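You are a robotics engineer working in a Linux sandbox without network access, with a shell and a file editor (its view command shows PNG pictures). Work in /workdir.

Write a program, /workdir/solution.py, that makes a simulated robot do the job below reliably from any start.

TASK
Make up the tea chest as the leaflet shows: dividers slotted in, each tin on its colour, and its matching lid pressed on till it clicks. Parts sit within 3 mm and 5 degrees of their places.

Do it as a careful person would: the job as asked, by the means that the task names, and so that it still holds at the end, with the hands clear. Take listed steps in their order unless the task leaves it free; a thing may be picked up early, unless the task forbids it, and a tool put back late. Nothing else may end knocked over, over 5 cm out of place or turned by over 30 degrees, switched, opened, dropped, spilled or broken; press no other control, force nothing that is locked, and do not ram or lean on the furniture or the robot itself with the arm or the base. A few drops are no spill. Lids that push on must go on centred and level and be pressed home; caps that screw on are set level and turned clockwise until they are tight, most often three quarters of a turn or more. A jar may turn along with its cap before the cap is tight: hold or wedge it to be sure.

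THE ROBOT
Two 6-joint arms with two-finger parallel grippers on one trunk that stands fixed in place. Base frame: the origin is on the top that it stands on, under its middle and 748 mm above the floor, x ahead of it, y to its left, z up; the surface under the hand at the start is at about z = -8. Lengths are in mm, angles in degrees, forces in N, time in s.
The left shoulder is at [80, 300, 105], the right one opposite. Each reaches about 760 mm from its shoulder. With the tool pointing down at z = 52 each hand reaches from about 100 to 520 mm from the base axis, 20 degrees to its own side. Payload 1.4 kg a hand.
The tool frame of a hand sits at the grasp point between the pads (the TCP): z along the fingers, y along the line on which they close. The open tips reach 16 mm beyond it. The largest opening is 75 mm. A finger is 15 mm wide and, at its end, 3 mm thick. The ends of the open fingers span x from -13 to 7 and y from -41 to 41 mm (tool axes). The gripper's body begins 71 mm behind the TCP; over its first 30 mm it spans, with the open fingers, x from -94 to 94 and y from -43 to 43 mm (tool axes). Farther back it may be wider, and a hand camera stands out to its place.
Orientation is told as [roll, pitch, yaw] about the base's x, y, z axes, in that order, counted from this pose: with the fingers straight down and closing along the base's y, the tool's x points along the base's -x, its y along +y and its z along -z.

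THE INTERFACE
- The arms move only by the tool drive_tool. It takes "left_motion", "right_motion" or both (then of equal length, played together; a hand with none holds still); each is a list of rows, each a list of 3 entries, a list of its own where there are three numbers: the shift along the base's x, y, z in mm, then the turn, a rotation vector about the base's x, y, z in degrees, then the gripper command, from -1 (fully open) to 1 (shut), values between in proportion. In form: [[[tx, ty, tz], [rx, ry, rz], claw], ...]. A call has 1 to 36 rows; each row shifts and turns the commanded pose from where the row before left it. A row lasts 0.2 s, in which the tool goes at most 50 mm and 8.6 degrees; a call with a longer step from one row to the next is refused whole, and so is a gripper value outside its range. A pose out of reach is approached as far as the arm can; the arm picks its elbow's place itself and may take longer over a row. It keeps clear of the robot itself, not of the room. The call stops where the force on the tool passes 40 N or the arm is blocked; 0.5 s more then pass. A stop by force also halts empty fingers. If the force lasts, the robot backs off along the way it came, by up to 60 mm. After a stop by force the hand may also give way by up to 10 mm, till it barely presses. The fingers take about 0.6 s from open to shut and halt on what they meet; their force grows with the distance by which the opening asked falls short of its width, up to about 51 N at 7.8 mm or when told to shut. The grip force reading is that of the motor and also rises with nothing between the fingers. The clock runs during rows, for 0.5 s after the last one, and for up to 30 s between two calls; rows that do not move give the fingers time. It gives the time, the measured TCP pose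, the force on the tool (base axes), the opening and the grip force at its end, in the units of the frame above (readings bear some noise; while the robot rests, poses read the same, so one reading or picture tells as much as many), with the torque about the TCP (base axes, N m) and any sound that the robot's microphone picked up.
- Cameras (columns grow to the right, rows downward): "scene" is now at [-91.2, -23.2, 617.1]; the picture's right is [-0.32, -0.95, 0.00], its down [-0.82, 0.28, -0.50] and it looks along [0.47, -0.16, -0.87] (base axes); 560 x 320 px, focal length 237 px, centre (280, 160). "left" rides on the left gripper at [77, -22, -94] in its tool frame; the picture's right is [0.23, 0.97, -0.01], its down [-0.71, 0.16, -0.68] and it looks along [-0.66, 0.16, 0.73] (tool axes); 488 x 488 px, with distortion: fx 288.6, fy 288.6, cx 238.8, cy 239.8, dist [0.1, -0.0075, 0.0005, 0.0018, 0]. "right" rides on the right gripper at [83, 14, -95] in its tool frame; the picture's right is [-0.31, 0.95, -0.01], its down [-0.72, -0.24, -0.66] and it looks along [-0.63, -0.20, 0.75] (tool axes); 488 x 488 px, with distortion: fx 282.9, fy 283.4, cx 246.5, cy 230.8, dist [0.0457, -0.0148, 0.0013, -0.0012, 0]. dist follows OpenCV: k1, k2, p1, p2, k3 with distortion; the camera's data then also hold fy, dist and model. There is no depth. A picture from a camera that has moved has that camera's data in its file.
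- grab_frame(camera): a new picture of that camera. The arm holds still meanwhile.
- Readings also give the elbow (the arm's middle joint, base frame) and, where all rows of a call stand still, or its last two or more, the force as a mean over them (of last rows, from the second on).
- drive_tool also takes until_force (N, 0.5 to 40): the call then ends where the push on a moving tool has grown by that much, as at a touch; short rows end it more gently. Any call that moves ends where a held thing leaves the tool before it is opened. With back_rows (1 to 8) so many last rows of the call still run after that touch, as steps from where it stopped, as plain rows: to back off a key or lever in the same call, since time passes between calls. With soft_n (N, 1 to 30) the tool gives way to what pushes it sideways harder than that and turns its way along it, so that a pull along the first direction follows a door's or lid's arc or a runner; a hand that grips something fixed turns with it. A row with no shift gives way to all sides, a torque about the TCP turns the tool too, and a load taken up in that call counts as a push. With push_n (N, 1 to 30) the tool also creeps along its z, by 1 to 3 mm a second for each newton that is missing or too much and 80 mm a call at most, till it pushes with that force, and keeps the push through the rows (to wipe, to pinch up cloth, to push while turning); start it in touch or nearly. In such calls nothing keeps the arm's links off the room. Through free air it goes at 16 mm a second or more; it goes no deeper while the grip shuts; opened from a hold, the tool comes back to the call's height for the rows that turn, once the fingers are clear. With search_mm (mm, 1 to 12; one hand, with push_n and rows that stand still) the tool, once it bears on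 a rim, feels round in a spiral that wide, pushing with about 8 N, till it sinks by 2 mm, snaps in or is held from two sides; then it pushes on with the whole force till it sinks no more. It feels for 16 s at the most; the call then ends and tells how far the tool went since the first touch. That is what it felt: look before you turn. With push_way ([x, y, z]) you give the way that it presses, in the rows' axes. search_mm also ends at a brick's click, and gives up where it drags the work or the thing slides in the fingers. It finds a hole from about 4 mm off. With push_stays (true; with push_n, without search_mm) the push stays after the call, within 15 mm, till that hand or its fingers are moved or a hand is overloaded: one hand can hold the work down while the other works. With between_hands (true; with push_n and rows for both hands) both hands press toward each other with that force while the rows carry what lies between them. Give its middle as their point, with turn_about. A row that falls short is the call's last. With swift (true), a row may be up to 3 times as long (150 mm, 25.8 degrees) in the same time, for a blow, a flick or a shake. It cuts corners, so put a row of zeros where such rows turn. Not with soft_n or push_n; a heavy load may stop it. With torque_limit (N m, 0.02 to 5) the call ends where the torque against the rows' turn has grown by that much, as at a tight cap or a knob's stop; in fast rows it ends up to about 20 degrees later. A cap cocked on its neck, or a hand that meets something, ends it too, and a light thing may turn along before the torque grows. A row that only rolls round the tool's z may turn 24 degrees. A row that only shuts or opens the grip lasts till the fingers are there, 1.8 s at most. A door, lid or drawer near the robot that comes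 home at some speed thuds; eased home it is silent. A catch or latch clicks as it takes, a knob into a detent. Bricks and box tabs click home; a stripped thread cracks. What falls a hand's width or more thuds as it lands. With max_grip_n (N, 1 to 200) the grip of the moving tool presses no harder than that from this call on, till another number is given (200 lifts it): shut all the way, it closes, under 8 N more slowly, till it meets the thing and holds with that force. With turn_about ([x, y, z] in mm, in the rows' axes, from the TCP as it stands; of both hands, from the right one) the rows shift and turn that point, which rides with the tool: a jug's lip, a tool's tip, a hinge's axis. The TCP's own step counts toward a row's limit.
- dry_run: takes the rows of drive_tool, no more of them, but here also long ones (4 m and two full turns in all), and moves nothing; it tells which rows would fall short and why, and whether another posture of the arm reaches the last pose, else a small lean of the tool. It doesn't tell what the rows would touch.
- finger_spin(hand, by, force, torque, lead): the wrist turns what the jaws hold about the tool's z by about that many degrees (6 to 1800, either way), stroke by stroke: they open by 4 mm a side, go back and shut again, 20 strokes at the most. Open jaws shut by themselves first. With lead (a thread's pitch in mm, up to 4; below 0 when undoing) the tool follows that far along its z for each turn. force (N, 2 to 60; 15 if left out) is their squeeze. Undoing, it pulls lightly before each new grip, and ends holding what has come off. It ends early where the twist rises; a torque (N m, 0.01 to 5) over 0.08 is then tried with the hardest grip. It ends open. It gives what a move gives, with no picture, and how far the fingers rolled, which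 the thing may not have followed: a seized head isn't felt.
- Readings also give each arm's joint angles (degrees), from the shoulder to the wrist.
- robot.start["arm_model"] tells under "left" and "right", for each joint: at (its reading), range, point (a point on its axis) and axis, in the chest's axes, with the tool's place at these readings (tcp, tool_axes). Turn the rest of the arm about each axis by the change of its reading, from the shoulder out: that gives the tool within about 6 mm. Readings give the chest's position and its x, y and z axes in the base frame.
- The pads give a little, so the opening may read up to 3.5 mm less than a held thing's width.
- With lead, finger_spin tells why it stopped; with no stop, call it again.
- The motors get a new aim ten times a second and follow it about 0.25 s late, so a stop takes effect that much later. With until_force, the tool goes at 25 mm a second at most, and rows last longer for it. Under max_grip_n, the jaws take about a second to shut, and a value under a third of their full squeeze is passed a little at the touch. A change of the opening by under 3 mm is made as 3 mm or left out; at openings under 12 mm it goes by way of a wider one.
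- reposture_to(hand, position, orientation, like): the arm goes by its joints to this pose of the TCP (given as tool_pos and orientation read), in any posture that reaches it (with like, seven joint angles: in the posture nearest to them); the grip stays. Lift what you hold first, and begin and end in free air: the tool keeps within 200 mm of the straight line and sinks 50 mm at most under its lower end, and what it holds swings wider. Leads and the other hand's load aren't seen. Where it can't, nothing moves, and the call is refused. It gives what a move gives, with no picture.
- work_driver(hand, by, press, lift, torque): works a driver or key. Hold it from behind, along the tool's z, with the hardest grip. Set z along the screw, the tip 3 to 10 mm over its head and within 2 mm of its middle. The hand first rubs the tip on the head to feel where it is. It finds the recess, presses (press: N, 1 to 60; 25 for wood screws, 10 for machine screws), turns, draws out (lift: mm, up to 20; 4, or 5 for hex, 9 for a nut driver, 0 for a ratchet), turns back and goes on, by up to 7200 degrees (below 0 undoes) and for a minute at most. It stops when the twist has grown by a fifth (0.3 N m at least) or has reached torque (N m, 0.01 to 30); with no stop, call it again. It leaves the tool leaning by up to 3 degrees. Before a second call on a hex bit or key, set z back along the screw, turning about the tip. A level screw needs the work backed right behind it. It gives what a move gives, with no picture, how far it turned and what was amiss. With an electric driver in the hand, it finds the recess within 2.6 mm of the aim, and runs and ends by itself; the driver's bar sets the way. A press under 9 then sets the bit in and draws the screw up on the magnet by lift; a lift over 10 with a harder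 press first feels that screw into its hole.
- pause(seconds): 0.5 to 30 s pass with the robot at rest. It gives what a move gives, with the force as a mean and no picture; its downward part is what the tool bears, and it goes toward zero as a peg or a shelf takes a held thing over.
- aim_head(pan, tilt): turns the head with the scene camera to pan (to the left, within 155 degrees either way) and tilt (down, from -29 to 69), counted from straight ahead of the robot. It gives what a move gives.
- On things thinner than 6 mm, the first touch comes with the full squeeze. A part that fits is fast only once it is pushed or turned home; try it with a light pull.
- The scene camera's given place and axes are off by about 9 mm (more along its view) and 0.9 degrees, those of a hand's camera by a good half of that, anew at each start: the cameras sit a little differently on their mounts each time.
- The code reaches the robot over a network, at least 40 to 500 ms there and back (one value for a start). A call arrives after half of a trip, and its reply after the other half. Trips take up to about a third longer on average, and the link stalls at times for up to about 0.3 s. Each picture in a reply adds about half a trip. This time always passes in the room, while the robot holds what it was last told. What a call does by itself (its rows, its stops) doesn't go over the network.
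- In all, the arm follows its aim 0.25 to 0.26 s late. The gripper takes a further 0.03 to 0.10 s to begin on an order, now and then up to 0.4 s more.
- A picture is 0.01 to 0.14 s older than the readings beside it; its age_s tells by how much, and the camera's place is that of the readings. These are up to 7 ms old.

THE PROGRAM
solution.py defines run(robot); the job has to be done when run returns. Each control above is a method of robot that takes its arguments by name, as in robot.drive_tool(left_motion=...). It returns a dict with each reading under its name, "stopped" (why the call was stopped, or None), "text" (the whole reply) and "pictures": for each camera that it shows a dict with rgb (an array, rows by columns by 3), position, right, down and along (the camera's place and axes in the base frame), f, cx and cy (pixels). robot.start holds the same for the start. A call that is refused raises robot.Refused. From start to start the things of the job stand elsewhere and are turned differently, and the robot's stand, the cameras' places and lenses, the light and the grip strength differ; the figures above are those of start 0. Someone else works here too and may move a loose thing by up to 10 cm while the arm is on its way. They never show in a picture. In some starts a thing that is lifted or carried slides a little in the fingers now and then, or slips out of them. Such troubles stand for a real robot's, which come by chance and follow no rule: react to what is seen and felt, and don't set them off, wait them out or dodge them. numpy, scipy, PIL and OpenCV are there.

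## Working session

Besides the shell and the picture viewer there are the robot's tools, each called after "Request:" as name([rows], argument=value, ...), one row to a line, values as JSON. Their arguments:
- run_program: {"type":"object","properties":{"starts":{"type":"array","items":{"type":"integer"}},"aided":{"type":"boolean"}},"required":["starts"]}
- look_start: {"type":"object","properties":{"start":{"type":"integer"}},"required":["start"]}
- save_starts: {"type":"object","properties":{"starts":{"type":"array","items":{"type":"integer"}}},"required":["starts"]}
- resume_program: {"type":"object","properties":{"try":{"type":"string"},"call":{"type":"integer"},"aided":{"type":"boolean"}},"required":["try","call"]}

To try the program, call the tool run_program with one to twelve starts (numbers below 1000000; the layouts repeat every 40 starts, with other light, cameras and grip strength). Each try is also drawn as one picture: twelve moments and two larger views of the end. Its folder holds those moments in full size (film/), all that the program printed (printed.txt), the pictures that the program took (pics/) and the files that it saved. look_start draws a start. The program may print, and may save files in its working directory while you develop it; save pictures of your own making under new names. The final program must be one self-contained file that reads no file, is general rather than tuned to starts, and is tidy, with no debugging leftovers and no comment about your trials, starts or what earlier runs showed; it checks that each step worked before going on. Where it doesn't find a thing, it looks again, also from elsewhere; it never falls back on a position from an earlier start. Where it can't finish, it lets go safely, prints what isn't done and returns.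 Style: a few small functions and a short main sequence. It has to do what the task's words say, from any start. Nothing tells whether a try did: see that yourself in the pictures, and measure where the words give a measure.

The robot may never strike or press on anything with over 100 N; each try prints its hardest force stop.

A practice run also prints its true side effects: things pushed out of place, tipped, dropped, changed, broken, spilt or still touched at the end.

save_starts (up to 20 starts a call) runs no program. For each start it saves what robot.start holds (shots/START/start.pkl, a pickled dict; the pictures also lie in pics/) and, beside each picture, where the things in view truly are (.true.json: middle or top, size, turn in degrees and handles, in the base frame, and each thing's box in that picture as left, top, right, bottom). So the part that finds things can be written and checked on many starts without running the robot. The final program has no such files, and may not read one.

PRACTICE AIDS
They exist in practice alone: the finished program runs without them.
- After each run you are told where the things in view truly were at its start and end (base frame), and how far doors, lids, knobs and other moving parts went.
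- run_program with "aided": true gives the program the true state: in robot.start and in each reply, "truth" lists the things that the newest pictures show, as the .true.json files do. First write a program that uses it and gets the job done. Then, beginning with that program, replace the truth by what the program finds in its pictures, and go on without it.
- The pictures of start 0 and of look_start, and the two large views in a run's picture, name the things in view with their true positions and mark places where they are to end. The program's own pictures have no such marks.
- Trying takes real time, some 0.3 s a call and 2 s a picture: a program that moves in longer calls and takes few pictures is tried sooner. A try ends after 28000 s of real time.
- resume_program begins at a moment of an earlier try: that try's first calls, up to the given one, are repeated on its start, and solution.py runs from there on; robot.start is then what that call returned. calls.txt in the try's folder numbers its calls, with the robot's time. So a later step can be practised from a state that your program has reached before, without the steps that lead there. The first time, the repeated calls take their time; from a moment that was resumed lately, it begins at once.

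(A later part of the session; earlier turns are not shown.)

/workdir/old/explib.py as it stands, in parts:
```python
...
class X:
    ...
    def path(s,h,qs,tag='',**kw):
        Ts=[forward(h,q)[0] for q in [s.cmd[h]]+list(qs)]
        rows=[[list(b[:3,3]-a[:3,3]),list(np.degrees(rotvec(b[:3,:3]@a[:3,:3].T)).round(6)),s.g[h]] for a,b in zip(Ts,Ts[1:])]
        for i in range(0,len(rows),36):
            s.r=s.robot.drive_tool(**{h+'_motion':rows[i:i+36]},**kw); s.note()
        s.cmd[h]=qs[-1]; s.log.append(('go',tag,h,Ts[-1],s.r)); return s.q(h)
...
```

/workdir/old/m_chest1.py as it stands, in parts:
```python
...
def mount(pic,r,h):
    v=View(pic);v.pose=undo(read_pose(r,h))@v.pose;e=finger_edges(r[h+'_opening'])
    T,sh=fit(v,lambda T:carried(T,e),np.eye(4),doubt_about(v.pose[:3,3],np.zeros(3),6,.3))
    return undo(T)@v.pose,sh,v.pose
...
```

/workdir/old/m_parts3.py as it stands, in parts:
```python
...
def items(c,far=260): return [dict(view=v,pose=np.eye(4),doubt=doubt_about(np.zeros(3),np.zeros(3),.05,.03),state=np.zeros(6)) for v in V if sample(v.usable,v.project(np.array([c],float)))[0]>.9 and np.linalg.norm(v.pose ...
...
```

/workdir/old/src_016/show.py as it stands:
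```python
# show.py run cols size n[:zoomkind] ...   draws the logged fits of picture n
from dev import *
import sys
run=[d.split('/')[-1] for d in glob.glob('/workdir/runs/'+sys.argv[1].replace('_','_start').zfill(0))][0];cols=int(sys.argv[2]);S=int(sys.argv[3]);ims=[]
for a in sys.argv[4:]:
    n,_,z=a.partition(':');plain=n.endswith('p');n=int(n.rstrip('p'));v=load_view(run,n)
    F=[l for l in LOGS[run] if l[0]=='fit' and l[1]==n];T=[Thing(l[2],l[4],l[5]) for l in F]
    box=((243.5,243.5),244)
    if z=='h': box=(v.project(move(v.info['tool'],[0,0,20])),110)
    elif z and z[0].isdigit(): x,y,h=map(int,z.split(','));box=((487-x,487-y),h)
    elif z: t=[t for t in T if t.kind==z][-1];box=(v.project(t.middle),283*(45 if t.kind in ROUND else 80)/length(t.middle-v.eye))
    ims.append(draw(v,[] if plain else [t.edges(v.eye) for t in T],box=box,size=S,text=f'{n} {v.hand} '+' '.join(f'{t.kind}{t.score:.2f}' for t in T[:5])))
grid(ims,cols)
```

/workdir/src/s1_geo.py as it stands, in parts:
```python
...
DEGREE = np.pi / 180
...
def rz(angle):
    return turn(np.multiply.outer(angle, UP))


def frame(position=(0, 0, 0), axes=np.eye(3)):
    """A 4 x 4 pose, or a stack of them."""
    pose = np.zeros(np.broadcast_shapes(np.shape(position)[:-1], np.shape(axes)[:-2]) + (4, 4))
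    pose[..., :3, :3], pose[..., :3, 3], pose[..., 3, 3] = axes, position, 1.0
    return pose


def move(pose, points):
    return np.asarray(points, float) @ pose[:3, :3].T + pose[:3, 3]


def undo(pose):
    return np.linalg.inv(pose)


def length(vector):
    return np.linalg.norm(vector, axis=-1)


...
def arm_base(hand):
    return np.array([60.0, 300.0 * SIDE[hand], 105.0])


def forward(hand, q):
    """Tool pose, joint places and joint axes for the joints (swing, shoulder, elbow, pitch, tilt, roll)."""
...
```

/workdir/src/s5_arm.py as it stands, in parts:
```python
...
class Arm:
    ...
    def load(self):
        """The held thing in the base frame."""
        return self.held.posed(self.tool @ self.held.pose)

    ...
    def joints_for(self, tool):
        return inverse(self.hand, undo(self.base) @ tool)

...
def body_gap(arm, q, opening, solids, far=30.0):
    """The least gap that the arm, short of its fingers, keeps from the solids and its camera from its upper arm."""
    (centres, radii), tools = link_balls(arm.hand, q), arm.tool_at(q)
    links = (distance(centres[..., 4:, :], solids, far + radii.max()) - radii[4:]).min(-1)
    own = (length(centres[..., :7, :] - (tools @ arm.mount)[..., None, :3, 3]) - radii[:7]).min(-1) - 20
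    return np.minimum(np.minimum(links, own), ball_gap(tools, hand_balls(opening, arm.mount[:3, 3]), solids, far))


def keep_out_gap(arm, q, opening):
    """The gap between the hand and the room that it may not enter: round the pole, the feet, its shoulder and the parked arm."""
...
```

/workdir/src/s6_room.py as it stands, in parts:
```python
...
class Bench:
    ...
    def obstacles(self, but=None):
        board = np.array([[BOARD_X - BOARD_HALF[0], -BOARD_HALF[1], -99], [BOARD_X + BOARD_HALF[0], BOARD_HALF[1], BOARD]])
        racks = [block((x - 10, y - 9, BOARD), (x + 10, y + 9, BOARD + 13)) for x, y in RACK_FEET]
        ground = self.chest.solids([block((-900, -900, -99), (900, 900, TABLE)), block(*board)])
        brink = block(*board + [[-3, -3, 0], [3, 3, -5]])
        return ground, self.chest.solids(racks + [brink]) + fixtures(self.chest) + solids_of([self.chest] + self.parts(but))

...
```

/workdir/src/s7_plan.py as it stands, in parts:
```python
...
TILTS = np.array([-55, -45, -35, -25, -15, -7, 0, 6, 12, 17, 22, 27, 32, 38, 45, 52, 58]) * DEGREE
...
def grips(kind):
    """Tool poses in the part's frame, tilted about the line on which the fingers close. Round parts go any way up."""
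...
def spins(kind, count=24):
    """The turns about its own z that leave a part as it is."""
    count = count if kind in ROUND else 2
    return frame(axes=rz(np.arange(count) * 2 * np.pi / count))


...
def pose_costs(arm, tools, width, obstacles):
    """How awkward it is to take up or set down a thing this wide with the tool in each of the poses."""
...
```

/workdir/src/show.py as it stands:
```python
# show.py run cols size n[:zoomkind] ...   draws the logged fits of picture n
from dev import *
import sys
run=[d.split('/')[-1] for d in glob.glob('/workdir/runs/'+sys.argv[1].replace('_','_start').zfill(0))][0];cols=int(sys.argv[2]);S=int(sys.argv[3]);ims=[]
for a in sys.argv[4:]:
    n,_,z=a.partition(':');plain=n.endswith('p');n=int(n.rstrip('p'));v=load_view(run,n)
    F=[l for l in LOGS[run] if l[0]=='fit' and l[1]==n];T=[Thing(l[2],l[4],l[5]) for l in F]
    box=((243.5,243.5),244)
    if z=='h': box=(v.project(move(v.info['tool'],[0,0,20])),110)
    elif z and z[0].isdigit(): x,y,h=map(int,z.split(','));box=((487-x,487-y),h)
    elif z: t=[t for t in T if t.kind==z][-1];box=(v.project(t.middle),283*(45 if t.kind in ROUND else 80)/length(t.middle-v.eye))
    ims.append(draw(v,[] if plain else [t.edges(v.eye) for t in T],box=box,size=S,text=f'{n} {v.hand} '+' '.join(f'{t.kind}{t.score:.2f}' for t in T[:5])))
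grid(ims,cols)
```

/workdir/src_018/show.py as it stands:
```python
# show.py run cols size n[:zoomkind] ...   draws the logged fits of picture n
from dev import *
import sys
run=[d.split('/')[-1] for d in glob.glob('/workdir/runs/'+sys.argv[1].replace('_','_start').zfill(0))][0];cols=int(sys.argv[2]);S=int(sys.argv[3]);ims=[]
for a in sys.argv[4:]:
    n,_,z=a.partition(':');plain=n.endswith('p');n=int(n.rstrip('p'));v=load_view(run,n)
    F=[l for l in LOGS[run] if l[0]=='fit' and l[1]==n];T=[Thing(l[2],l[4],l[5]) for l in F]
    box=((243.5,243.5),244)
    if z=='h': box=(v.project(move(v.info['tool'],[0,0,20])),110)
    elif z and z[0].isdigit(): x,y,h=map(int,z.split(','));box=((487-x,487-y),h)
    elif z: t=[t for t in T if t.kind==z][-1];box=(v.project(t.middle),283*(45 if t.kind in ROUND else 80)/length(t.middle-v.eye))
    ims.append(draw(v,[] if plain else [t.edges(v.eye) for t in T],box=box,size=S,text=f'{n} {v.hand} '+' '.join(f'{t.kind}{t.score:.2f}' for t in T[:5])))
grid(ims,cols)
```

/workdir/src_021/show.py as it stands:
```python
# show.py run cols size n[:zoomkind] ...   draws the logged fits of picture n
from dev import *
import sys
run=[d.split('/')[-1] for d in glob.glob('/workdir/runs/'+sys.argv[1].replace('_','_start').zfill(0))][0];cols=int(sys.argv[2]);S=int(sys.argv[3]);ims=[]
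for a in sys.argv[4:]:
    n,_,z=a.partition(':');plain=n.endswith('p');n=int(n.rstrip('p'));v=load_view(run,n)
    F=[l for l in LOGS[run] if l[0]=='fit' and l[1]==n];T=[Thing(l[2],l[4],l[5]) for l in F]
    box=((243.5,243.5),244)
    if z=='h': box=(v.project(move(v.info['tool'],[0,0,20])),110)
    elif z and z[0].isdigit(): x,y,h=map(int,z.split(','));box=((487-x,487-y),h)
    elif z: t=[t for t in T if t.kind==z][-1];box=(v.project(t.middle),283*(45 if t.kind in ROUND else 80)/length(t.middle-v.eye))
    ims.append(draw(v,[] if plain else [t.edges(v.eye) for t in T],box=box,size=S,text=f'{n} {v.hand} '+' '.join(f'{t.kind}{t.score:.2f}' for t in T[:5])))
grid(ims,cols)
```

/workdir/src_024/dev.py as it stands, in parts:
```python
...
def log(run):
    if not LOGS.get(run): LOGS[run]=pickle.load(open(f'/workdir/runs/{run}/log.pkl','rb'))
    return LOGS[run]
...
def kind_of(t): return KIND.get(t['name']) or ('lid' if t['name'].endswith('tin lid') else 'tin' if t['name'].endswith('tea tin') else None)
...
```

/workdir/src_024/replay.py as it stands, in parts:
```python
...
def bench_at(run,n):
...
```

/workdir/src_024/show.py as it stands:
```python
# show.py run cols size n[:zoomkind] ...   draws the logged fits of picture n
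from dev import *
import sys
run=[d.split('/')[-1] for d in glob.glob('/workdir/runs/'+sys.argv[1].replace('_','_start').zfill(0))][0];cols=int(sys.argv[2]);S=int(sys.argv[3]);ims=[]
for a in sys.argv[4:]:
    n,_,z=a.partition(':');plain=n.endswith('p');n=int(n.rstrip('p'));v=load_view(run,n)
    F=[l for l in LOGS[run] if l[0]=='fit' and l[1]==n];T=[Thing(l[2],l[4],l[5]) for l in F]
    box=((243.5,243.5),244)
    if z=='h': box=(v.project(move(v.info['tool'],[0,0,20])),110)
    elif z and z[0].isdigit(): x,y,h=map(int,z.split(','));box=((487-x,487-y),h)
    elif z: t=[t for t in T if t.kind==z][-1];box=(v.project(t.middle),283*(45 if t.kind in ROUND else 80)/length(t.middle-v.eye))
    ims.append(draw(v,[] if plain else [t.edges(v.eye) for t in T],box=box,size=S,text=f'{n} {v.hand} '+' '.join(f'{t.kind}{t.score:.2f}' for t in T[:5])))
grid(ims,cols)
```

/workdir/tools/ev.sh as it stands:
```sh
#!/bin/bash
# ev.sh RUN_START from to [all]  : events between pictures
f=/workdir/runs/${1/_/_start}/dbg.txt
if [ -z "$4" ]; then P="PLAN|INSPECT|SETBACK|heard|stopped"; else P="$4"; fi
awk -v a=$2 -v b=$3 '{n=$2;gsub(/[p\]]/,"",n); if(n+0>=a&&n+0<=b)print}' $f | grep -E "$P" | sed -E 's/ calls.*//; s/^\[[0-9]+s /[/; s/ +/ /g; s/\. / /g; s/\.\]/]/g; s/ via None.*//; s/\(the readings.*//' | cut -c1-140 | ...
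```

```bash
cd /workdir/src; export OMP_NUM_THREADS=1; cat sends.py; cat replay.py; grep -h -i 'purple' ../runs/025_start6/printed.txt | head; ls ../runs/025_start6; grep -c "robot's body" ../runs/02[3-5]*/dbg.txt | grep -v ':0'
```

```text
from replay import *
import sys
r=sys.argv[1].replace('_','_start');n=0
for l in log(r):
    if l[0]=='look':
        n=l[1]
        if int(sys.argv[2])<=n<=int(sys.argv[3]): print('LOOK',n,l[3]['tool'][:3,3].round(),l[3]['tool'][:3,2],(l[3]['motors']/DEGREE).round(1))
    if l[0]=='send' and int(sys.argv[2])<=n<int(sys.argv[3]): print(' ',l[1][0],len(l[3]),(l[4]/DEGREE).round(1),((l[3][-1]-l[4])/DEGREE).round(1),l[5],l[6])
from dev import *
from s8_job import *
def bench_at(run,n):
    v=load_view(run,n);i=v.info;b=Bench.__new__(Bench);b.chest=Thing('chest',i['chest']);b.seats=leaflet_steps([0,4,2,7,5,6,3,1])
    P=[Thing(*p[:3]) for p in i['parts']]
    for p,x in zip(P,i['parts']): p.sure=True;p.readings=np.r_[x[3],1]
    b.loose=P[:i['nloose']];b.places=np.zeros((1,3));b.interest=np.zeros(1)
    for p in P[i['nloose']:]:
        s=min((s for s in b.seats if s.kind==p.kind),key=lambda s:length(s.goal(b.chest).middle-p.middle));s.thing=p;s.done=True
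    b.arms=[]
    for h in SIDE:
        L=[l for l in log(run) if l[0]=='look' and l[2]==h];j=min(L[7:] or L,key=lambda l:abs(l[1]-n))[3]
        a=Arm.__new__(Arm);a.hand=h;a.motors=j['motors'];a.bias=j['q']-j['motors'];a.base=j['tool']@undo(forward(h,j['q'])[0]);a.mount=j['mount'];a.opening=j['opening'];a.dead_ends=[];a.held=None;b.arms.append(a)
        if h==v.hand: b.busy=a
    return b,v
def fits(run,n): return [Thing(l[2],l[4],l[5]) for l in log(run) if l[0]=='fit' and l[1]==n]
Not done: ['purple tin', 'purple lid']
calls.txt
dbg.txt
film
film.png
log.pkl
pics
printed.txt
solution.py
../runs/024_start33/dbg.txt:2
../runs/025_start3/dbg.txt:3
../runs/025_start6/dbg.txt:33
```

```bash
cd /workdir/src; export OMP_NUM_THREADS=1; python show.py 025_6 3 400 116 117 118 120 122 153; ls /workdir /workdir/tools /workdir/src | head -150 | tr '\n' ' '
```

```text
/workdir: NOTES.md __pycache__ build.sh old pics runs shots solution.py src src_018 src_021 src_024 start0 tools  /workdir/src: NOTES.md col.pkl dbg.py dev.py div.pkl drop.py e1.py e2.py e3.py e4.py e5.py ed.py fake.py grey.pkl p_dry.py plot.py replay.py s1_geo.py s2_vis.py s3_parts.py s4_find.py s5_arm.py s6_room.py s7_plan.py s8_job.py sb.py score.py sends.py show.py slips.py t.py t2.py t3.py t_21.py t_bundle.py t_cal.py t_col.py t_col2.py t_col3.py t_col4.py t_div.py t_div2.py t_div3.py t_div4.py t_div5.py t_dry.py t_dry2.py t_dry3.py t_dry4.py t_dry5.py t_find.py t_glare.py t_gp.py t_grey.py t_insp.py t_leaf.py t_lid.py t_merge.py t_mock.py t_plan.py t_s3.py t_scan.py t_search.py t_stray.py t_stray2.py t_tin.py tin.pkl tr.py where.py x1.py x2.py x3.py  /workdir/tools: crop.py ev.sh evs.sh mont.py 
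```

View /workdir/pics/m.png

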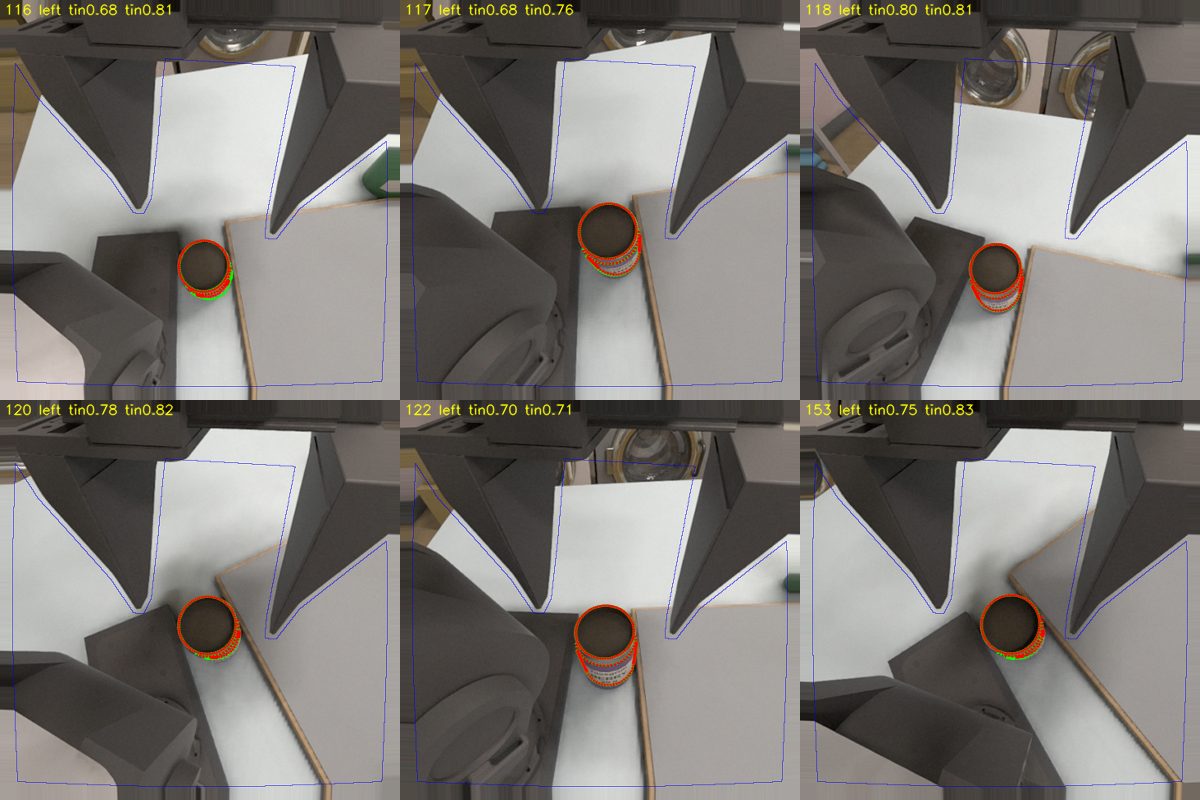

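```bash
cd /workdir/src; export OMP_NUM_THREADS=1; python sends.py 025_6 116 123 | cut -c1-170 | head -70; cat p_dry.py; cat t_dry5.py
```

```text
LOOK 116 [132. 382. 124.] [-0.06 -0.22 -0.97] [ 59.3 -14.8 108.1  98.3   2.6 -16.7]
  l 11 [ 55.9 -18.9 118.   91.5   0.8 -21.5] [-0.4  0.5 -0.2 -0.   0.3  0. ] 74.2 [-0.8, -1.4, 1.0]
LOOK 117 [127. 365.  90.] [-0.09 -0.18 -0.98] [ 55.9 -18.9 118.   91.5   0.8 -21.5]
  l 2 [ 55.8 -18.8 118.1  91.5   0.8 -21.5] [-0.3  0.4 -0.2 -0.   0.3  0. ] 52.2 [-3.3, -0.3, -0.5]
  l 7 [ 56.8 -20.1 120.9  88.7   1.9 -19.8] [ 0.1 -0.   0.4 -0.7  0.2  0.1] 52.2 [0.0, -1.4, -1.1]
  l 8 [ 56.8 -20.1 120.9  88.8   1.9 -19.8] [-0.   0.7  5.1 -6.3  0.3 -0. ] 52.2 [0.2, -0.1, 0.3]
  l 2 [ 56.7 -20.1 120.9  88.8   1.9 -19.8] [ 0.2  0.   0.  -0.   0.  -0. ] 61.4 [-0.4, 0.2, -0.1]
  l 11 [ 57.  -19.1 109.3  98.3   1.9 -19.3] [-0.1 -0.7  0.1  0.7  0.1 -0.2] 61.4 [2.0, 0.6, -0.4]
  l 2 [ 57.  -19.1 109.3  98.3   1.9 -19.3] [-0.1 -0.7  0.1  0.7  0.1 -0.2] 74.2 [1.0, 1.9, 0.4]
  l 10 [ 62.9 -31.6 113.5  96.    1.2 -33.5] [-0.1  0.3 -0.5  2.8  0.4 -0.4] 74.2 [0.5, -0.3, -0.6]
LOOK 118 [128. 372. 127.] [ 0.04  0.   -1.  ] [ 62.9 -31.6 113.5  96.    1.2 -33.5]
  l 9 [ 62.1 -32.3 118.5  92.5   0.8 -35. ] [-0.4  0.7  4.1 -2.7  0.1 -0.8] 74.2 [-0.6, 0.2, 0.5]
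  l 2 [ 62.1 -32.3 118.6  92.5   0.9 -35. ] [-0.  -0.1  0.1 -0.1 -0.2 -0. ] 74.2 [0.2, 0.4, 1.1]
  l 11 [ 62.3 -29.8 106.2  98.5   1.  -34.7] [-0.1 -0.6 -0.   0.5  0.1 -0.2] 74.2 [0.3, 2.0, -0.1]
  l 2 [ 62.3 -29.9 106.2  98.5   1.  -34.7] [-0.1 -0.5 -0.1  0.5  0.1 -0.2] 74.2 [0.7, 2.7, -0.2]
  l 13 [ 51.   -7.6 104.6  98.6   1.1 -12.8] [-0.1  0.2  0.1  0.5 -0.3  0.8] 74.2 [-1.7, -1.8, -0.3]
LOOK 119 [147. 387. 121.] [-0.16 -0.24 -0.96] [ 51.   -7.6 104.6  98.6   1.1 -12.8]
  l 9 [ 48.5  -6.8 114.   93.8   0.1 -10.8] [ 0.2 -0.1 -0.2 -0.  -0.   0.1] 74.2 [0.2, 0.8, -0.2]
LOOK 120 [131. 366.  88.] [-0.24 -0.29 -0.93] [ 48.5  -6.8 114.   93.8   0.1 -10.8]
  l 2 [ 48.6  -6.8 114.   93.8   0.1 -10.8] [ 0.1 -0.1 -0.2 -0.  -0.1  0.1] 52.2 [-0.2, -0.7, -0.3]
  l 6 [ 47.8  -6.8 116.2  91.2  -0.6 -10.3] [-0.1 -0.2  0.  -0.3  0.1 -0. ] 52.2 [1.4, 0.6, -1.5]
  l 7 [ 47.9  -6.8 116.3  91.1  -0.6 -10.4] [-0.3  0.8  4.4 -5.6  0.1  0.1] 52.2 [0.2, -0.7, 0.1]
  l 2 [ 47.9  -6.8 116.3  91.1  -0.6 -10.4] [-0.1 -0.   0.  -0.  -0.   0. ] 61.4 [-1.4, -0.5, -0.3]
  l 11 [ 47.8  -6.9 104.7  98.9  -0.5 -10.5] [ 0.  -0.4  0.4  0.2 -0.   0.1] 61.4 [1.3, 1.0, 1.3]
  l 2 [ 47.8  -6.9 104.7  98.9  -0.5 -10.5] [ 0.  -0.4  0.4  0.2 -0.   0.1] 74.2 [2.4, 1.9, 0.3]
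  l 12 [ 54.7 -29.  111.9  98.6  -0.5 -27.4] [ 0.3 -0.1 -0.1 -0.  -0.2  0. ] 74.2 [1.2, -1.1, 0.0]
LOOK 121 [127. 361. 130.] [-0.03 -0.04 -1.  ] [ 54.7 -29.  111.9  98.6  -0.5 -27.4]
  l 10 [ 55.7 -29.9 121.8  89.2  -0.1 -26.1] [ 0.2 -0.2  0.   0.1  0.  -0.1] 74.2 [0.3, 0.0, -0.3]
LOOK 122 [126. 362.  89.] [-0.01 -0.03 -1.  ] [ 55.7 -29.9 121.8  89.2  -0.1 -26.1]
  l 2 [ 55.7 -29.9 121.8  89.2  -0.1 -26.1] [ 0.2 -0.2  0.   0.1  0.  -0.1] 52.2 [0.5, -0.8, -0.6]
  l 6 [ 55.5 -29.9 123.4  87.5  -0.1 -25.4] [ 0.1 -0.2  1.1 -1.1 -0.   0.1] 52.2 [-0.1, -0.3, 0.7]
  l 5 [ 55.5 -29.9 123.4  87.5  -0.1 -25.4] [ 0.1 -0.2  1.3 -1.2 -0.   0.1] 52.2 [0.7, 0.1, -0.4]
  l 5 [ 55.5 -29.9 123.4  87.4  -0.1 -25.4] [ 0.1 -0.2  1.4 -1.3 -0.   0.1] 52.2 [-0.9, -0.5, -0.2]
  l 2 [ 55.6 -28.3 123.5  87.4  -0.2 -25.5] [ 0.  -0.8  0.5 -0.6  0.1  0.1] 52.2 [-0.7, -0.1, 0.6]
  l 2 [ 55.5 -28.3 123.5  86.1  -0.1 -25.5] [ 0.2 -0.2  0.5  0.5 -0.  -0. ] 52.2 [0.2, 0.0, -0.5]
  l 2 [ 55.6 -28.3 123.5  86.8  -0.1 -25.5] [-0.  -0.2  0.5 -0.1 -0.   0. ] 52.2 [2.0, 2.1, 1.4]
  l 2 [ 55.4 -28.3 123.5  86.9  -0.1 -25.5] [ 0.3 -0.2  0.5 -0.2 -0.   0. ] 52.2 [1.0, 1.3, 1.0]
  l 8 [ 55.5 -28.3 123.5  86.9  -0.2 -25.5] [ 0.1 -1.2  6.2 -6.3  0.   0.2] 52.2 [0.5, 0.3, -0.2]
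  l 2 [ 55.5 -28.3 123.5  86.9  -0.1 -25.5] [-0.  0.  0.  0.  0. -0.] 61.4 [0.0, 0.6, 0.2]
  l 11 [ 55.5 -27.8 112.1  98.   -0.1 -25.7] [ 0.1 -0.2  0.3 -0.5  0.   0.2] 61.4 [2.1, 0.0, 0.5]
  l 2 [ 55.5 -27.8 112.1  98.   -0.1 -25.7] [ 0.1 -0.2  0.3 -0.5  0.   0.2] 74.2 [2.2, 0.0, 0.6]
  l 24 [ 5.9 18.1 65.5 87.2  0.4 -1.3] [-0.1  0.5  0.8  0.3 -0.4  0. ] 74.2 [1.8, 0.4, 1.8]
LOOK 123 [399. 332. 143.] [ 0.14  0.01 -0.99] [ 5.9 18.1 65.5 87.2  0.4 -1.3]
from s8_job import *  #DEV
import pickle,time
def run(robot):
    out=[];t0=time.time();g=np.random.default_rng(2)
    for hand in SIDE:
        arm=Arm(robot,hand);arm.wake();n=0
        for opening in (75.,50.):
          arm.set_jaws(opening);here=forward(hand,arm.aim)[0];n=0
          while n<650 and time.time()-t0<1500:
            sw,p,ti,ro=g.uniform([-110,160,-35,-112],[110,215,35,112])*DEGREE;R=rz(sw)@ry(p)@rx(ti)@rz(ro);z=g.uniform(0,120);o=rz(sw)[:,0]
            if n%5==4:
                sw=-SIDE[hand]*g.uniform(45,60)*DEGREE;r=g.uniform(230,370);a=sw-SIDE[hand]*np.arange(50)*6/r;Rs=rz(a)@ry(p-.3)@rx(ti)@rz(ro);P=arm_base(hand)+r*rz(a)[...,0]+Rs@CRANK
            else: Rs=R;P=arm_base(hand)+np.outer(np.arange(330,60,-6),o)+R@CRANK
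            P[:,2]=z;T=frame(P,Rs);q=inverse(hand,T);ok=np.cumprod(joint_margin(q)>DEGREE)>0;gap=np.minimum(keep_out_gap(arm,q,opening),body_gap(arm,q,opening,[]))
            if gap[0]<29 or not (gap<0).any(): continue
            i=max(np.argmax(gap<29)-2,0);ok=np.cumprod(joint_margin(q[i:])>DEGREE)>0;T=T[i:][ok][:26]
            if len(T)<5 or gap[i:i+len(T)].min()>-8: continue
            poses=[here,raised(T[0],10),*T];rows=[[s[:3].tolist(),(s[3:]/DEGREE).tolist(),arm.claw] for s in map(offset,poses,poses[1:])]
            try: r=robot.dry_run(**{hand+'_motion':rows})['text']
            except robot.Refused as e: r='REF '+str(e)
            out.append((hand,opening,np.array(poses),r,arm.mount));n+=1
    pickle.dump(out,open('dry.pkl','wb'));print(len(out),time.time()-t0,out[0][3][:600])
from t_dry import *
X=[b for b in B if b[2] is not None and b[5]]
balls=lambda b:np.vstack([finger_balls(b[1]),hand_balls(b[1],b[4])])
C=np.array([np.r_[move(b[2],balls(b)[:,:3]),link_balls(b[0],b[3])[0][7:]] for b in X]);R=np.r_[balls(X[0])[:,3],link_balls(X[0][0],X[0][3])[1][7:]];lk=np.arange(len(R))>=len(balls(X[0]))
p0=np.array([0,25,55,25,0.,37,105,60])
def gap(p): return np.array([distance(C,[drum(p[1],-30,600,p[0])],200),distance(C,[drum(p[2],-30,p[3])],200),distance(C,[block((10,y-p[6],-30),(60+p[5],y+p[6],p[7])) for y in(300,-300)],200)])-R-lk*p[4]
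p=least_squares(lambda p:np.r_[gap(p).min((0,2)),(p-p0)/15],p0,loss='soft_l1',f_scale=4,max_nfev=45).x
G=gap(p);print(np.percentile(G.min((0,2)),[0,1,5,25,50,75,95,99,100]),p.round(1),np.bincount(G.min(2).argmin(0)),lk[G.min(0).argmin(1)].sum())
for k in np.argsort(-G.min((0,2)))[:40:8]: print(X[k][0],(X[k][3]/DEGREE).round(),X[k][2][:3,3].round(),move(X[k][2],X[k][4]).round(),G[:,k].min(1))
```

```bash
cd /workdir/src; export OMP_NUM_THREADS=1; cat t_dry.py; cat > t_near.py <<'E'
from replay import *
np.set_printoptions(precision=1,suppress=True,linewidth=200)
b,v=bench_at('025_start6',117);a=b.arms[0]
for m,o in [([56.8,-20.1,120.9,88.8,1.9,-19.8],52),([62.9,-31.6,113.5,96,1.2,-33.5],74),([62.1,-32.3,118.5,92.5,.8,-35],74),([47.9,-6.8,116.3,91.1,-.6,-10.4],52),([55.5,-29.9,123.4,87.5,-.1,-25.4],52)]:
    q=np.array(m)*DEGREE+a.bias;T=forward('left',q-a.bias)[0];sw=undo(frame(arm_base('left'),rz(q[0])))@T
    print(m,'keep',keep_out_gap(a,q,o).round(1),'body',body_gap(a,q,o,[]).round(1),'cam',move(sw,a.mount[:3,3]),'tcp',sw[:3,3])
print(a.bias/DEGREE,a.mount[:3,3])
t=min(b.loose,key=lambda t:length(t.middle-[125,362,25]));print(t.middle)
ob=b.obstacles(t);G=grips('tin')[:17]
tools=t.pose@spins('tin')@G[:,None];C=pose_costs(a,tools,t.width,ob);q=a.joints_for(tools)
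K=keep_out_gap(a,q,52.)
for k in np.argsort(C.ravel())[:40]:
    i,j=np.unravel_index(k,C.shape);print(round(TILTS[i]/DEGREE),j,C[i,j].round(1),q[i,j]/DEGREE,K[i,j].round(1),body_gap(a,q[i,j],52.,[]).round(1))
E
python t_near.py
```

```text
from replay import *
import re,collections
D=sum((pickle.load(open(f,'rb')) for f in glob.glob('../runs/02[23]_*/dry.pkl')),[]);B=[];N=collections.Counter()
for hand,op,T,txt,mount in D:
    m=re.search(r'\(row (\d+): ([^;]*); short by ([\d.]+)',txt);N[m[2][:30] if m else txt[:30]]+=1
    if m and 'body' in m[2] and int(m[1])>2:
        k=int(m[1]);P=T[k].copy();P[:3,3]-=unit(T[k][:3,3]-T[k-1][:3,3])*min(float(m[3]),6);B.append((hand,op,P,inverse(hand,P),mount[:3,3],np.abs(T[-1][:3,:3]-T[2][:3,:3]).max()>1e-6,T[2:k]))
    elif not m: B.append((hand,op,None,None,mount[:3,3],None,T[2:]))
if __name__=='__main__':
  print(N)
  for pole in(0,1):
    X=[b for b in B if b[2] is not None and b[5]==pole];a=Arm.__new__(Arm);a.bias=0;G=[]
    for b in X: a.hand=b[0];a.mount=frame(b[4]);G.append(keep_out_gap(a,b[3],b[1]))
    print(pole,len(X),np.percentile(G,[0,5,25,50,75,95,100]))
    if not pole:
      for b,g in sorted(zip(X,G),key=lambda x:x[1])[::7]: print(b[0][0],b[1],(b[3]/DEGREE).round(),(b[2][:3,3]-arm_base(b[0])*[1,1,0]).round(),(move(b[2],b[4])-arm_base(b[0])*[1,1,0]).round(),round(g))
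[56.8, -20.1, 120.9, 88.8, 1.9, -19.8] keep 2.9 body 24.0 cam [ 48.9 -64.   71.2] tcp [ 96.3 -20.4 -28.8]
[62.9, -31.6, 113.5, 96, 1.2, -33.5] keep 9.8 body 30.0 cam [ 49.7 -86.2 108. ] tcp [103.5 -27.7  19.5]
[62.1, -32.3, 118.5, 92.5, 0.8, -35] keep 1.7 body 30.0 cam [ 49.1 -87.9  88.1] tcp [100.  -27.5  -0.8]
[47.9, -6.8, 116.3, 91.1, -0.6, -10.4] keep 4.9 body 13.1 cam [ 67.  -42.8  76. ] tcp [101.4  -6.2 -31.8]
[55.5, -29.9, 123.4, 87.5, -0.1, -25.4] keep 4.4 body 26.5 cam [ 39.3 -71.3  64. ] tcp [ 96.2 -18.5 -26.1]
[-0.  -0.  -0.1  1.7  0.5  1.7] [ 75.4 -22.4 -89.2]
[124.1 361.5  27.6]
-15 5 3.3 [ 55.5 -17.4 125.1  85.1   1.4 -19.7] -0.7 18.6
-7 6 3.4 [ 58.4 -28.7 128.9  84.2   0.1 -31.8] -1.7 30.0
-7 5 3.9 [ 52.3 -26.2 127.9  83.7  -1.  -23. ] -0.6 15.8
0 5 4.0 [ 48.3 -34.  130.3  82.9  -3.7 -26.7] -0.4 12.3
-25 4 4.6 [ 50.   -4.4 120.3  87.7   0.8 -10.6] 0.8 9.9
-25 5 4.8 [ 58.5  -6.5 121.6  87.3   3.7 -16.5] -0.8 21.5
-15 6 5.0 [ 63.  -20.2 126.6  85.2   3.4 -27. ] -4.2 30.0
12 12 1000.0 [  37.6  -42.   132.2   99.3  -11.1 -143.6] -25.7 30.0
38 12 1000.0 [  19.6  -11.8  124.   105.8  -14.9 -166.6] -6.7 30.0
38 11 1000.0 [  12.9  -14.   125.6  105.2  -19.6 -159.5] -15.6 30.0
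17 15 1000.0 [ 36.4 -35.2 130.3 101.6  -1.2 170.6] -1.1 30.0
12 19 1000.0 [ 31.9 -43.4 132.6  94.5   7.6 107. ] -26.1 30.0
12 18 1000.0 [ 32.3 -42.7 132.4  96.9   6.3 122.4] -27.4 30.0
12 17 1000.0 [ 32.9 -42.1 132.3  98.8   4.2 138. ] -24.7 30.0
12 16 1000.0 [ 33.8 -41.6 132.3 100.2   1.5 153.5] -16.3 30.0
12 14 1000.0 [  35.8  -41.4  132.2  101.1   -5.  -175.2] -8.7 30.0
12 13 1000.0 [  36.7  -41.6  132.2  100.5   -8.2 -159.4] -18.2 30.0
38 13 1000.0 [  26.4  -10.5  122.8  106.2  -10.  -173.3] 1.4 30.0
17 9 1000.0 [  29.   -41.6  132.1   94.8  -20.1 -107. ] -18.4 30.0
27 22 1000.0 [ 63.4 -46.6 133.5  93.   23.6  93.8] -24.4 26.5
27 21 1000.0 [ 62.1 -40.9 132.   95.5  22.3 108.6] -20.1 30.0
27 20 1000.0 [ 59.6 -36.  130.6  97.7  19.8 121.6] -18.1 30.0
27 19 1000.0 [ 56.2 -31.9 129.2  99.5  16.6 133.3] -20.1 30.0
27 18 1000.0 [ 52.2 -28.5 128.1 100.9  12.7 144. ] -24.7 30.0
27 17 1000.0 [ 47.9 -26.  127.2 102.1   8.5 153.9] -15.2 30.0
27 16 1000.0 [ 43.3 -24.2 126.6 102.9   4.1 163.4] -2.2 30.0
32 7 1000.0 [  -2.1  -39.7  134.3   98.6  -33.4 -110.6] -19.4 30.0
27 8 1000.0 [   9.5  -38.   132.5   97.6  -28.6 -113.5] -18.1 30.0
27 6 1000.0 [  7.9 -50.  135.3  92.3 -30.1 -81. ] -22.6 26.0
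27 15 1000.0 [ 38.6 -23.1 126.3 103.4  -0.5 172.5] 1.3 30.0
22 21 1000.0 [ 52.3 -43.7 132.4  93.1  18.1  97.7] -21.5 30.0
22 20 1000.0 [ 51.3 -39.8 131.3  95.6  16.8 112.2] -20.0 30.0
22 19 1000.0 [ 49.4 -36.4 130.4  97.8  14.4 125.6] -23.2 30.0
45 10 1000.0 [   2.1   -9.2  126.2  106.2  -24.5 -158.4] -9.5 30.0
45 9 1000.0 [  -5.7  -13.3  129.1  105.5  -28.8 -152.1] -9.9 30.0
45 8 1000.0 [ -13.7  -18.6  132.2  104.9  -32.8 -145.3] -12.3 30.0
17 17 1000.0 [ 39.2 -36.9 130.6  99.8   6.1 144.5] -19.1 30.0
27 14 1000.0 [  33.8  -22.8  126.4  103.6   -5.1 -178.4] 0.1 30.0
27 13 1000.0 [  29.   -23.3  126.8  103.4   -9.7 -169.2] -13.1 30.0
27 12 1000.0 [  24.4  -24.5  127.5  103.   -14.2 -159.7] -20.1 30.0
```

```bash
cd /workdir/src; export OMP_NUM_THREADS=1; cat dev.py | head -40; cat tr.py; cat > t_moved.py <<'E'
from dev import *
import glob,os
for d in sorted(glob.glob('../runs/0[12]*_start*')):
    r=os.path.basename(d)
    if not os.path.exists(d+'/log.pkl'): continue
    try: L=pickle.load(open(d+'/log.pkl','rb'))
    except Exception: continue
    s=r.split('start')[1]
    fs=glob.glob(f'../shots/{s}/**/*.true.json',recursive=True)
    if not fs: continue
    T0={}
    for f in fs:
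        j=json.load(open(f));j=j if isinstance(j,list) else j.get('things',j)
        for t in j: T0[t['name']]=t
    seen={}
    for l in L:
        if l[0]=='truth':
            for t in l[1]:
                if 'tin' in t['name'] and 'centre' in t:
                    c=np.array(t['centre']);S=seen.setdefault(t['name'],[np.array(T0[t['name']]['centre'])] if t['name'] in T0 else [])
                    if (not S or np.linalg.norm(S[-1]-c)>15): S.append(c)
    print(r,[(k.split()[0],S[0].round().tolist(),S[1].round().tolist(),round(min(np.hypot(S[1][0]-60,S[1][1]-y) for y in(300,-300)))) for k,S in seen.items() if len(S)>1 and S[1][2]<S[0][2]+5 and 'lid' not in k and np.linalg.norm(S[1]-S[0])<110])
E
python t_moved.py | cut -c1-200
```

```text
from s3_parts import *
from plot import *
import pickle,glob
np.set_printoptions(precision=2,suppress=True,linewidth=200)
def draw(view,edgesets,sc=1.5,flip=True,text='',box=None,size=None):
    im=(255*view.rgb[...,::-1]**0.75).astype(np.uint8)
    b=cv2.morphologyEx(np.uint8(view.usable>0.5),cv2.MORPH_GRADIENT,np.ones((2,2)))>0; im[b]=(im[b]*.5+[127,0,0])
    o=np.zeros(2)
    if box is not None:
        c,h=box; h=int(h); o=np.round(np.array(c)-h).astype(int); sc=size/(2*h)
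        im=cv2.warpAffine(im,np.float32([[1,0,-o[0]],[0,1,-o[1]]]),(2*h,2*h)); im=cv2.resize(im,(size,size),interpolation=cv2.INTER_CUBIC)
    else: im=cv2.resize(im,None,fx=sc,fy=sc,interpolation=cv2.INTER_CUBIC)
    for k,e in enumerate(edgesets):
        if len(e)==0: continue
        for p in ((view.project(e[:,:3])-o+.5)*sc-.5).clip(-99,9999): cv2.circle(im,(int(p[0]*8),int(p[1]*8)),5,[(0,255,0),(0,0,255),(255,255,0),(255,0,255)][k%4],-1,cv2.LINE_AA,3)
    if flip: im=np.ascontiguousarray(im[::-1,::-1])
    for i,t in enumerate(text.split('\n')): cv2.putText(im,t,(4,14+15*i),0,.45,(0,255,255),1,cv2.LINE_AA)
    return im

import json
def truth(s):
    T={}
    for f in glob.glob(f'/workdir/shots/{s}/pics/*.true.json'):
        for t in json.load(open(f))['things']: T[(t['name'],tuple(t['centre']))]=t
    return list(T.values())

from PIL import Image
def load_view(run,n):
    d=f'/workdir/runs/{run}';L=LOGS.setdefault(run,None) or pickle.load(open(d+'/log.pkl','rb'));LOGS[run]=L
    _,_,h,i=[l for l in L if l[0]=='look' and l[1]==n][0]
    f=sorted(glob.glob(d+'/pics/*_*.png'),key=lambda x:int(x.split('/')[-1].split('_')[0]));f=[x for x in f if not x.split('/')[-1].startswith('000')][n-1]
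    p=json.load(open(f[:-4]+'.json'));p['rgb']=np.array(Image.open(f).convert('RGB'));v=View(p);v.pose=i['pose'];v.grey=i['grey'];v.info=i;v.hand=h
    Thing.scale=i['scale'];v.mask_own_hand(i['tool'],i['opening']);return v
LOGS={}
def log(run):
    if not LOGS.get(run): LOGS[run]=pickle.load(open(f'/workdir/runs/{run}/log.pkl','rb'))
    return LOGS[run]
KIND={'long divider':'long','short divider':'short'}
def kind_of(t): return KIND.get(t['name']) or ('lid' if t['name'].endswith('tin lid') else 'tin' if t['name'].endswith('tea tin') else None)
def truth_at(run,n):
# tr.py run name from to : true poses as they change
from replay import *
import sys
run=sys.argv[1].replace('_','_start');last={}
for l in log(run):
    if l[0]=='truth' and int(sys.argv[3])<=l[2]<=int(sys.argv[4]):
        for t in l[1]:
            if sys.argv[2] in t['name']:
                k=(t['name'],tuple(np.round(t['centre']).astype(int)))
                if k not in last: last[k]=1;print(l[2],{a:(np.round(b,1).tolist() if not isinstance(b,(str,dict)) else b) for a,b in t.items() if a not in('box','size','boxes','handles')})
010_start6 []
010_start9 []
011_start18 []
011_start30 []
011_start6 []
011_start9 []
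012_start6 []
013_start6 []
013_start8 [('red', [403.0, 223.0, 37.0], [403.0, 280.0, 37.0], 344)]
014_start6 []
015_start17 []
015_start6 [('yellow', [293.0, 323.0, 32.0], [288.0, 274.0, 24.0], 229)]
015_start8 []
015_start9 []
016_start40 []
017_start0 []
017_start1 []
017_start2 []
017_start3 []
017_start4 []
017_start5 [('yellow', [323.0, 169.0, 34.0], [313.0, 77.0, 34.0], 337)]
017_start6 [('white', [354.0, 298.0, 32.0], [355.0, 398.0, 32.0], 311)]
017_start7 []
017_start8 []
017_start9 []
018_start10 [('yellow', [505.0, 504.0, 23.0], [578.0, 499.0, 23.0], 555)]
018_start11 []
018_start12 [('green', [481.0, 265.0, 36.0], [429.0, 321.0, 36.0], 370)]
018_start13 []
018_start14 []
018_start15 []
018_start16 []
018_start17 []
018_start18 []
018_start19 []
018_start20 []
018_start22 []
019_start21 []
019_start23 [('black', [305.0, 257.0, 38.0], [365.0, 215.0, 38.0], 317)]
019_start24 []
019_start25 []
020_start21 []
020_start23 [('black', [305.0, 257.0, 38.0], [297.0, 194.0, 38.0], 260)]
020_start24 []
020_start25 []
020_start26 []
020_start27 []
021_start21 [('red', [95.0, -60.0, 12.0], [89.0, -32.0, 12.0], 270)]
021_start28 []
021_start29 []
021_start30 []
021_start31 []
024_start23 []
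024_start24 [('black', [429.0, 279.0, 29.0], [441.0, 213.0, 29.0], 391)]
024_start25 []
024_start26 []
024_start27 [('blue', [304.0, 78.0, 35.0], [256.0, 92.0, 35.0], 286)]
024_start32 [('black', [267.0, 265.0, 30.0], [310.0, 289.0, 30.0], 250)]
024_start33 []
024_start34 []
024_start35 []
024_start36 [('black', [432.0, 301.0, 35.0], [479.0, 282.0, 35.0], 419)]
024_start37 []
024_start38 []
025_start0 [('black', [215.0, -146.0, 31.0], [164.0, -154.0, 13.0], 179)]
025_start2 []
025_start25 []
025_start27 [('yellow', [223.0, -102.0, 35.0], [183.0, -137.0, 17.0], 204)]
025_start3 []
025_start32 []
025_start34 []
025_start38 [('orange', [207.0, 163.0, 31.0], [145.0, 179.0, 12.0], 148), ('white', [375.0, 484.0, 31.0], [362.0, 427.0, 31.0], 328)]
025_start39 []
025_start5 []
025_start6 [('white', [354.0, 298.0, 32.0], [407.0, 334.0, 32.0], 349)]
025_start9 [('purple', [313.0, 91.0, 39.0], [355.0, 140.0, 39.0], 336)]
```

```bash
cd /workdir/src; export OMP_NUM_THREADS=1; python tr.py 017_6 'purple tea' 0 100 | head -3;  python tr.py 025_6 'purple tea' 0 100 | head -3; cat > t_moved2.py <<'E'
from dev import *
import glob,os,collections
P=collections.defaultdict(dict)
for d in sorted(glob.glob('../runs/0[12]*_start*')):
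    r=os.path.basename(d)
    try: L=pickle.load(open(d+'/log.pkl','rb'))
    except Exception: continue
    s=int(r.split('start')[1])%40;seen={}
    for l in L:
        if l[0]=='truth':
            for t in l[1]:
                if kind_of(t) and t['name'] not in seen:
                    c=t['centre'];seen[t['name']]=1;dd=round(min(np.hypot(c[0]-60,c[1]-y) for y in(300,-300)))
                    if dd<200: P[s].setdefault(t['name'].replace('tea ','').replace('tin lid','lid'),set()).add((round(c[0]),round(c[1]),dd))
for s in sorted(P): print(s,{k:v for k,v in P[s].items() if 'tin' in k or min(x[2] for x in v)<140})
E
python t_moved2.py | cut -c1-250
```

```text
3 {'name': 'purple tea tin', 'centre': [132.0, 361.0, 22.0], 'yaw': 9.0, 'tilt': 0, 'foot_top_z': [-7.0, 50.0]}
3 {'name': 'purple tea tin', 'centre': [132.0, 361.0, 22.0], 'yaw': 9.0, 'tilt': 0, 'foot_top_z': [-7.0, 50.0]}
0 {'green tin': {(147, 148, 175)}}
1 {'short divider': {(185, 262, 131)}, 'red tin': {(109, 487, 193)}, 'blue tin': {(201, 393, 169)}, 'orange tin': {(247, 306, 187)}, 'blue lid': {(173, -284, 114)}}
2 {'yellow tin': {(234, 336, 178)}}
3 {'purple tin': {(224, 194, 195)}, 'green lid': {(162, -314, 103)}}
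4 {'red tin': {(180, 151, 191)}}
5 {'green tin': {(167, 339, 114)}, 'purple lid': {(175, -361, 130)}}
6 {'purple tin': {(132, 361, 94)}}
7 {}
8 {'blue tin': {(214, 276, 156)}, 'green tin': {(135, 216, 113)}}
9 {'red tin': {(127, 119, 193)}, 'green tin': {(235, 250, 182)}}
10 {}
11 {'blue lid': {(180, -270, 124)}, 'blue tin': {(257, 304, 197)}}
12 {'blue tin': {(214, 426, 199)}}
13 {'green tin': {(168, 226, 131)}}
14 {'blue lid': {(148, -204, 130)}}
15 {'yellow tin': {(174, 190, 158)}, 'red lid': {(188, -347, 136)}}
16 {}
17 {'red tin': {(198, 270, 141)}, 'green tin': {(146, 146, 176)}, 'white tin': {(221, 342, 166)}}
18 {'orange tin': {(211, 400, 181)}, 'green tin': {(143, 330, 88)}}
19 {'orange lid': {(159, -216, 130)}}
20 {'orange tin': {(146, 122, 198)}}
21 {'green tin': {(179, 173, 174)}}
23 {'green tin': {(163, 178, 160)}}
24 {'orange tin': {(248, 288, 188)}, 'green tin': {(132, 426, 145)}, 'blue tin': {(245, 370, 198)}}
25 {'white lid': {(184, -349, 133)}}
26 {'orange tin': {(145, 131, 189)}, 'white tin': {(201, 199, 173)}}
27 {'green tin': {(163, 173, 164)}}
28 {'green tin': {(257, 330, 199)}, 'orange lid': {(158, -382, 128)}}
29 {'blue tin': {(179, 270, 123)}, 'purple tin': {(163, 362, 120)}}
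30 {}
31 {'black tin': {(252, 260, 196)}, 'blue tin': {(134, 356, 93)}, 'green tin': {(169, 457, 191)}}
32 {'blue tin': {(159, 306, 99)}}
33 {'yellow lid': {(146, -342, 96)}, 'purple lid': {(152, -274, 96)}}
34 {'blue tin': {(241, 237, 192)}, 'white tin': {(155, 150, 178)}, 'green tin': {(197, 406, 173)}}
35 {'white tin': {(236, 364, 187)}}
36 {'orange tin': {(237, 294, 177)}}
38 {'yellow tin': {(201, 240, 153)}, 'red tin': {(144, 337, 92)}}
39 {'blue tin': {(197, 327, 140)}, 'green tin': {(191, 194, 169)}}
```

```bash
cd /workdir/src; for r in 017_6:purple 018_18:green 021_31:blue 024_38:red 025_38:red 025_32:blue 024_32:blue; do echo == $r; ../tools/ev.sh ${r%:*} 0 400 | grep -A2 "PLAN ${r#*:} tin" | cut -c1-150 | head -8; done; for r in 024_33:yellow 024_33:purple 025_3:green; do echo == $r; ../tools/ev.sh ${r%:*} 0 400 | grep -A2 "PLAN ${r#*:} lid" | cut -c1-150 | head -10; done
```

```text
== 017_6:purple
== 018_18:green
== 021_31:blue
[p86] PLAN blue tin blue tin [129 359 38] ln1 s0.76 left tilt -7 x 0
[p88] SETBACK a pose was out of reach
[p88] PLAN blue tin blue tin [127 359 42] ln1 s0.76 left tilt -7 x 0
[p89] SETBACK a pose was out of reach
[p89] PLAN blue tin blue tin [127 360 41] ln1 s0.76 left tilt -7 x 0
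[p90] SETBACK a pose was out of reach
[p90] PLAN blue tin blue tin [128 359 42] ln1 s0.76 left tilt -7 x 0
[p92] SETBACK a pose was out of reach
== 024_38:red
== 025_38:red
[p96] PLAN red tin red tin [143 338 13] ln89 s0.64 left tilt -105 x 0 via red tin [ 41 600 14] ln90 s0.64 1.6s
[p99] PLAN red tin red tin [ 39 601 14] ln90 s0.70 left tilt -45 x 0
[p110] INSPECT red tin [ 0.07 -1.73 -0 ] ln0.0 s0.78 
[p110] PLAN blue tin blue tin [244 467 32] ln1 s0.75 left tilt 6 x 0
== 025_32:blue
[p65] PLAN blue tin blue tin [164 309 30] ln0 s0.78 left tilt -7 x 0
[p73] INSPECT blue tin [0.62 2.29 0.31] ln3.8 s0.72 
[p73] PLAN blue tin blue tin [412 90 37] ln4 s0.72 left tilt 12 x 0
[p84] INSPECT blue tin [-0.44 0.64 -0 ] ln0.0 s0.79 
[p84] PLAN yellow tin yellow tin [243 511 20] ln0 s0.87 left tilt 12 x 0
== 024_32:blue
[p318] PLAN blue tin blue tin [164 310 30] ln0 s0.79 left tilt -7 x 0
[p328] INSPECT blue tin [-0.02 0.02 -0 ] ln0.0 s0.61 
[p328] PLAN yellow tin yellow tin [244 513 19] ln0 s0.87 left tilt 12 x 0
== 024_33:yellow
[p151] PLAN yellow lid yellow lid [ 142 -345 13] ln0 s0.85 right tilt -15 x 0
[p158] call 761 drive_tool ['heard: snap']
[p160] INSPECT yellow lid [ 0.15 0.79 -0 ] ln0.0 s0.89 clicked
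== 024_33:purple
[p171] PLAN purple lid purple lid [ 147 -276 13] ln0 s0.78 m1.6 right tilt -7 x 0
[p172] SETBACK a pose was out of reach
[p172] PLAN purple lid purple lid [ 145 -274 13] ln1 s0.81 m1.0 right tilt -25 x 0
[p180] call 875 drive_tool ['heard: snap']
[p182] INSPECT purple lid [ 0.03 -0.42 -0 ] ln0.0 s0.93 clicked
== 025_3:green
[p196] PLAN green lid green lid [ 158 -316 19] ln1 s0.86 right tilt -7 x 0
[p197] SETBACK a pose was out of reach
[p197] PLAN green lid green lid [ 158 -312 20] ln0 s0.87 m1.2 right tilt -15 x 0
[p198] SETBACK a pose was out of reach
[p198] PLAN green lid green lid [ 157 -314 21] ln0 s0.88 m1.0 right tilt -25 x 0
[p205] call 897 drive_tool ['heard: snap']
[p208] INSPECT green lid [-0.62 0.8 -0 ] ln0.0 s0.97 clicked
```

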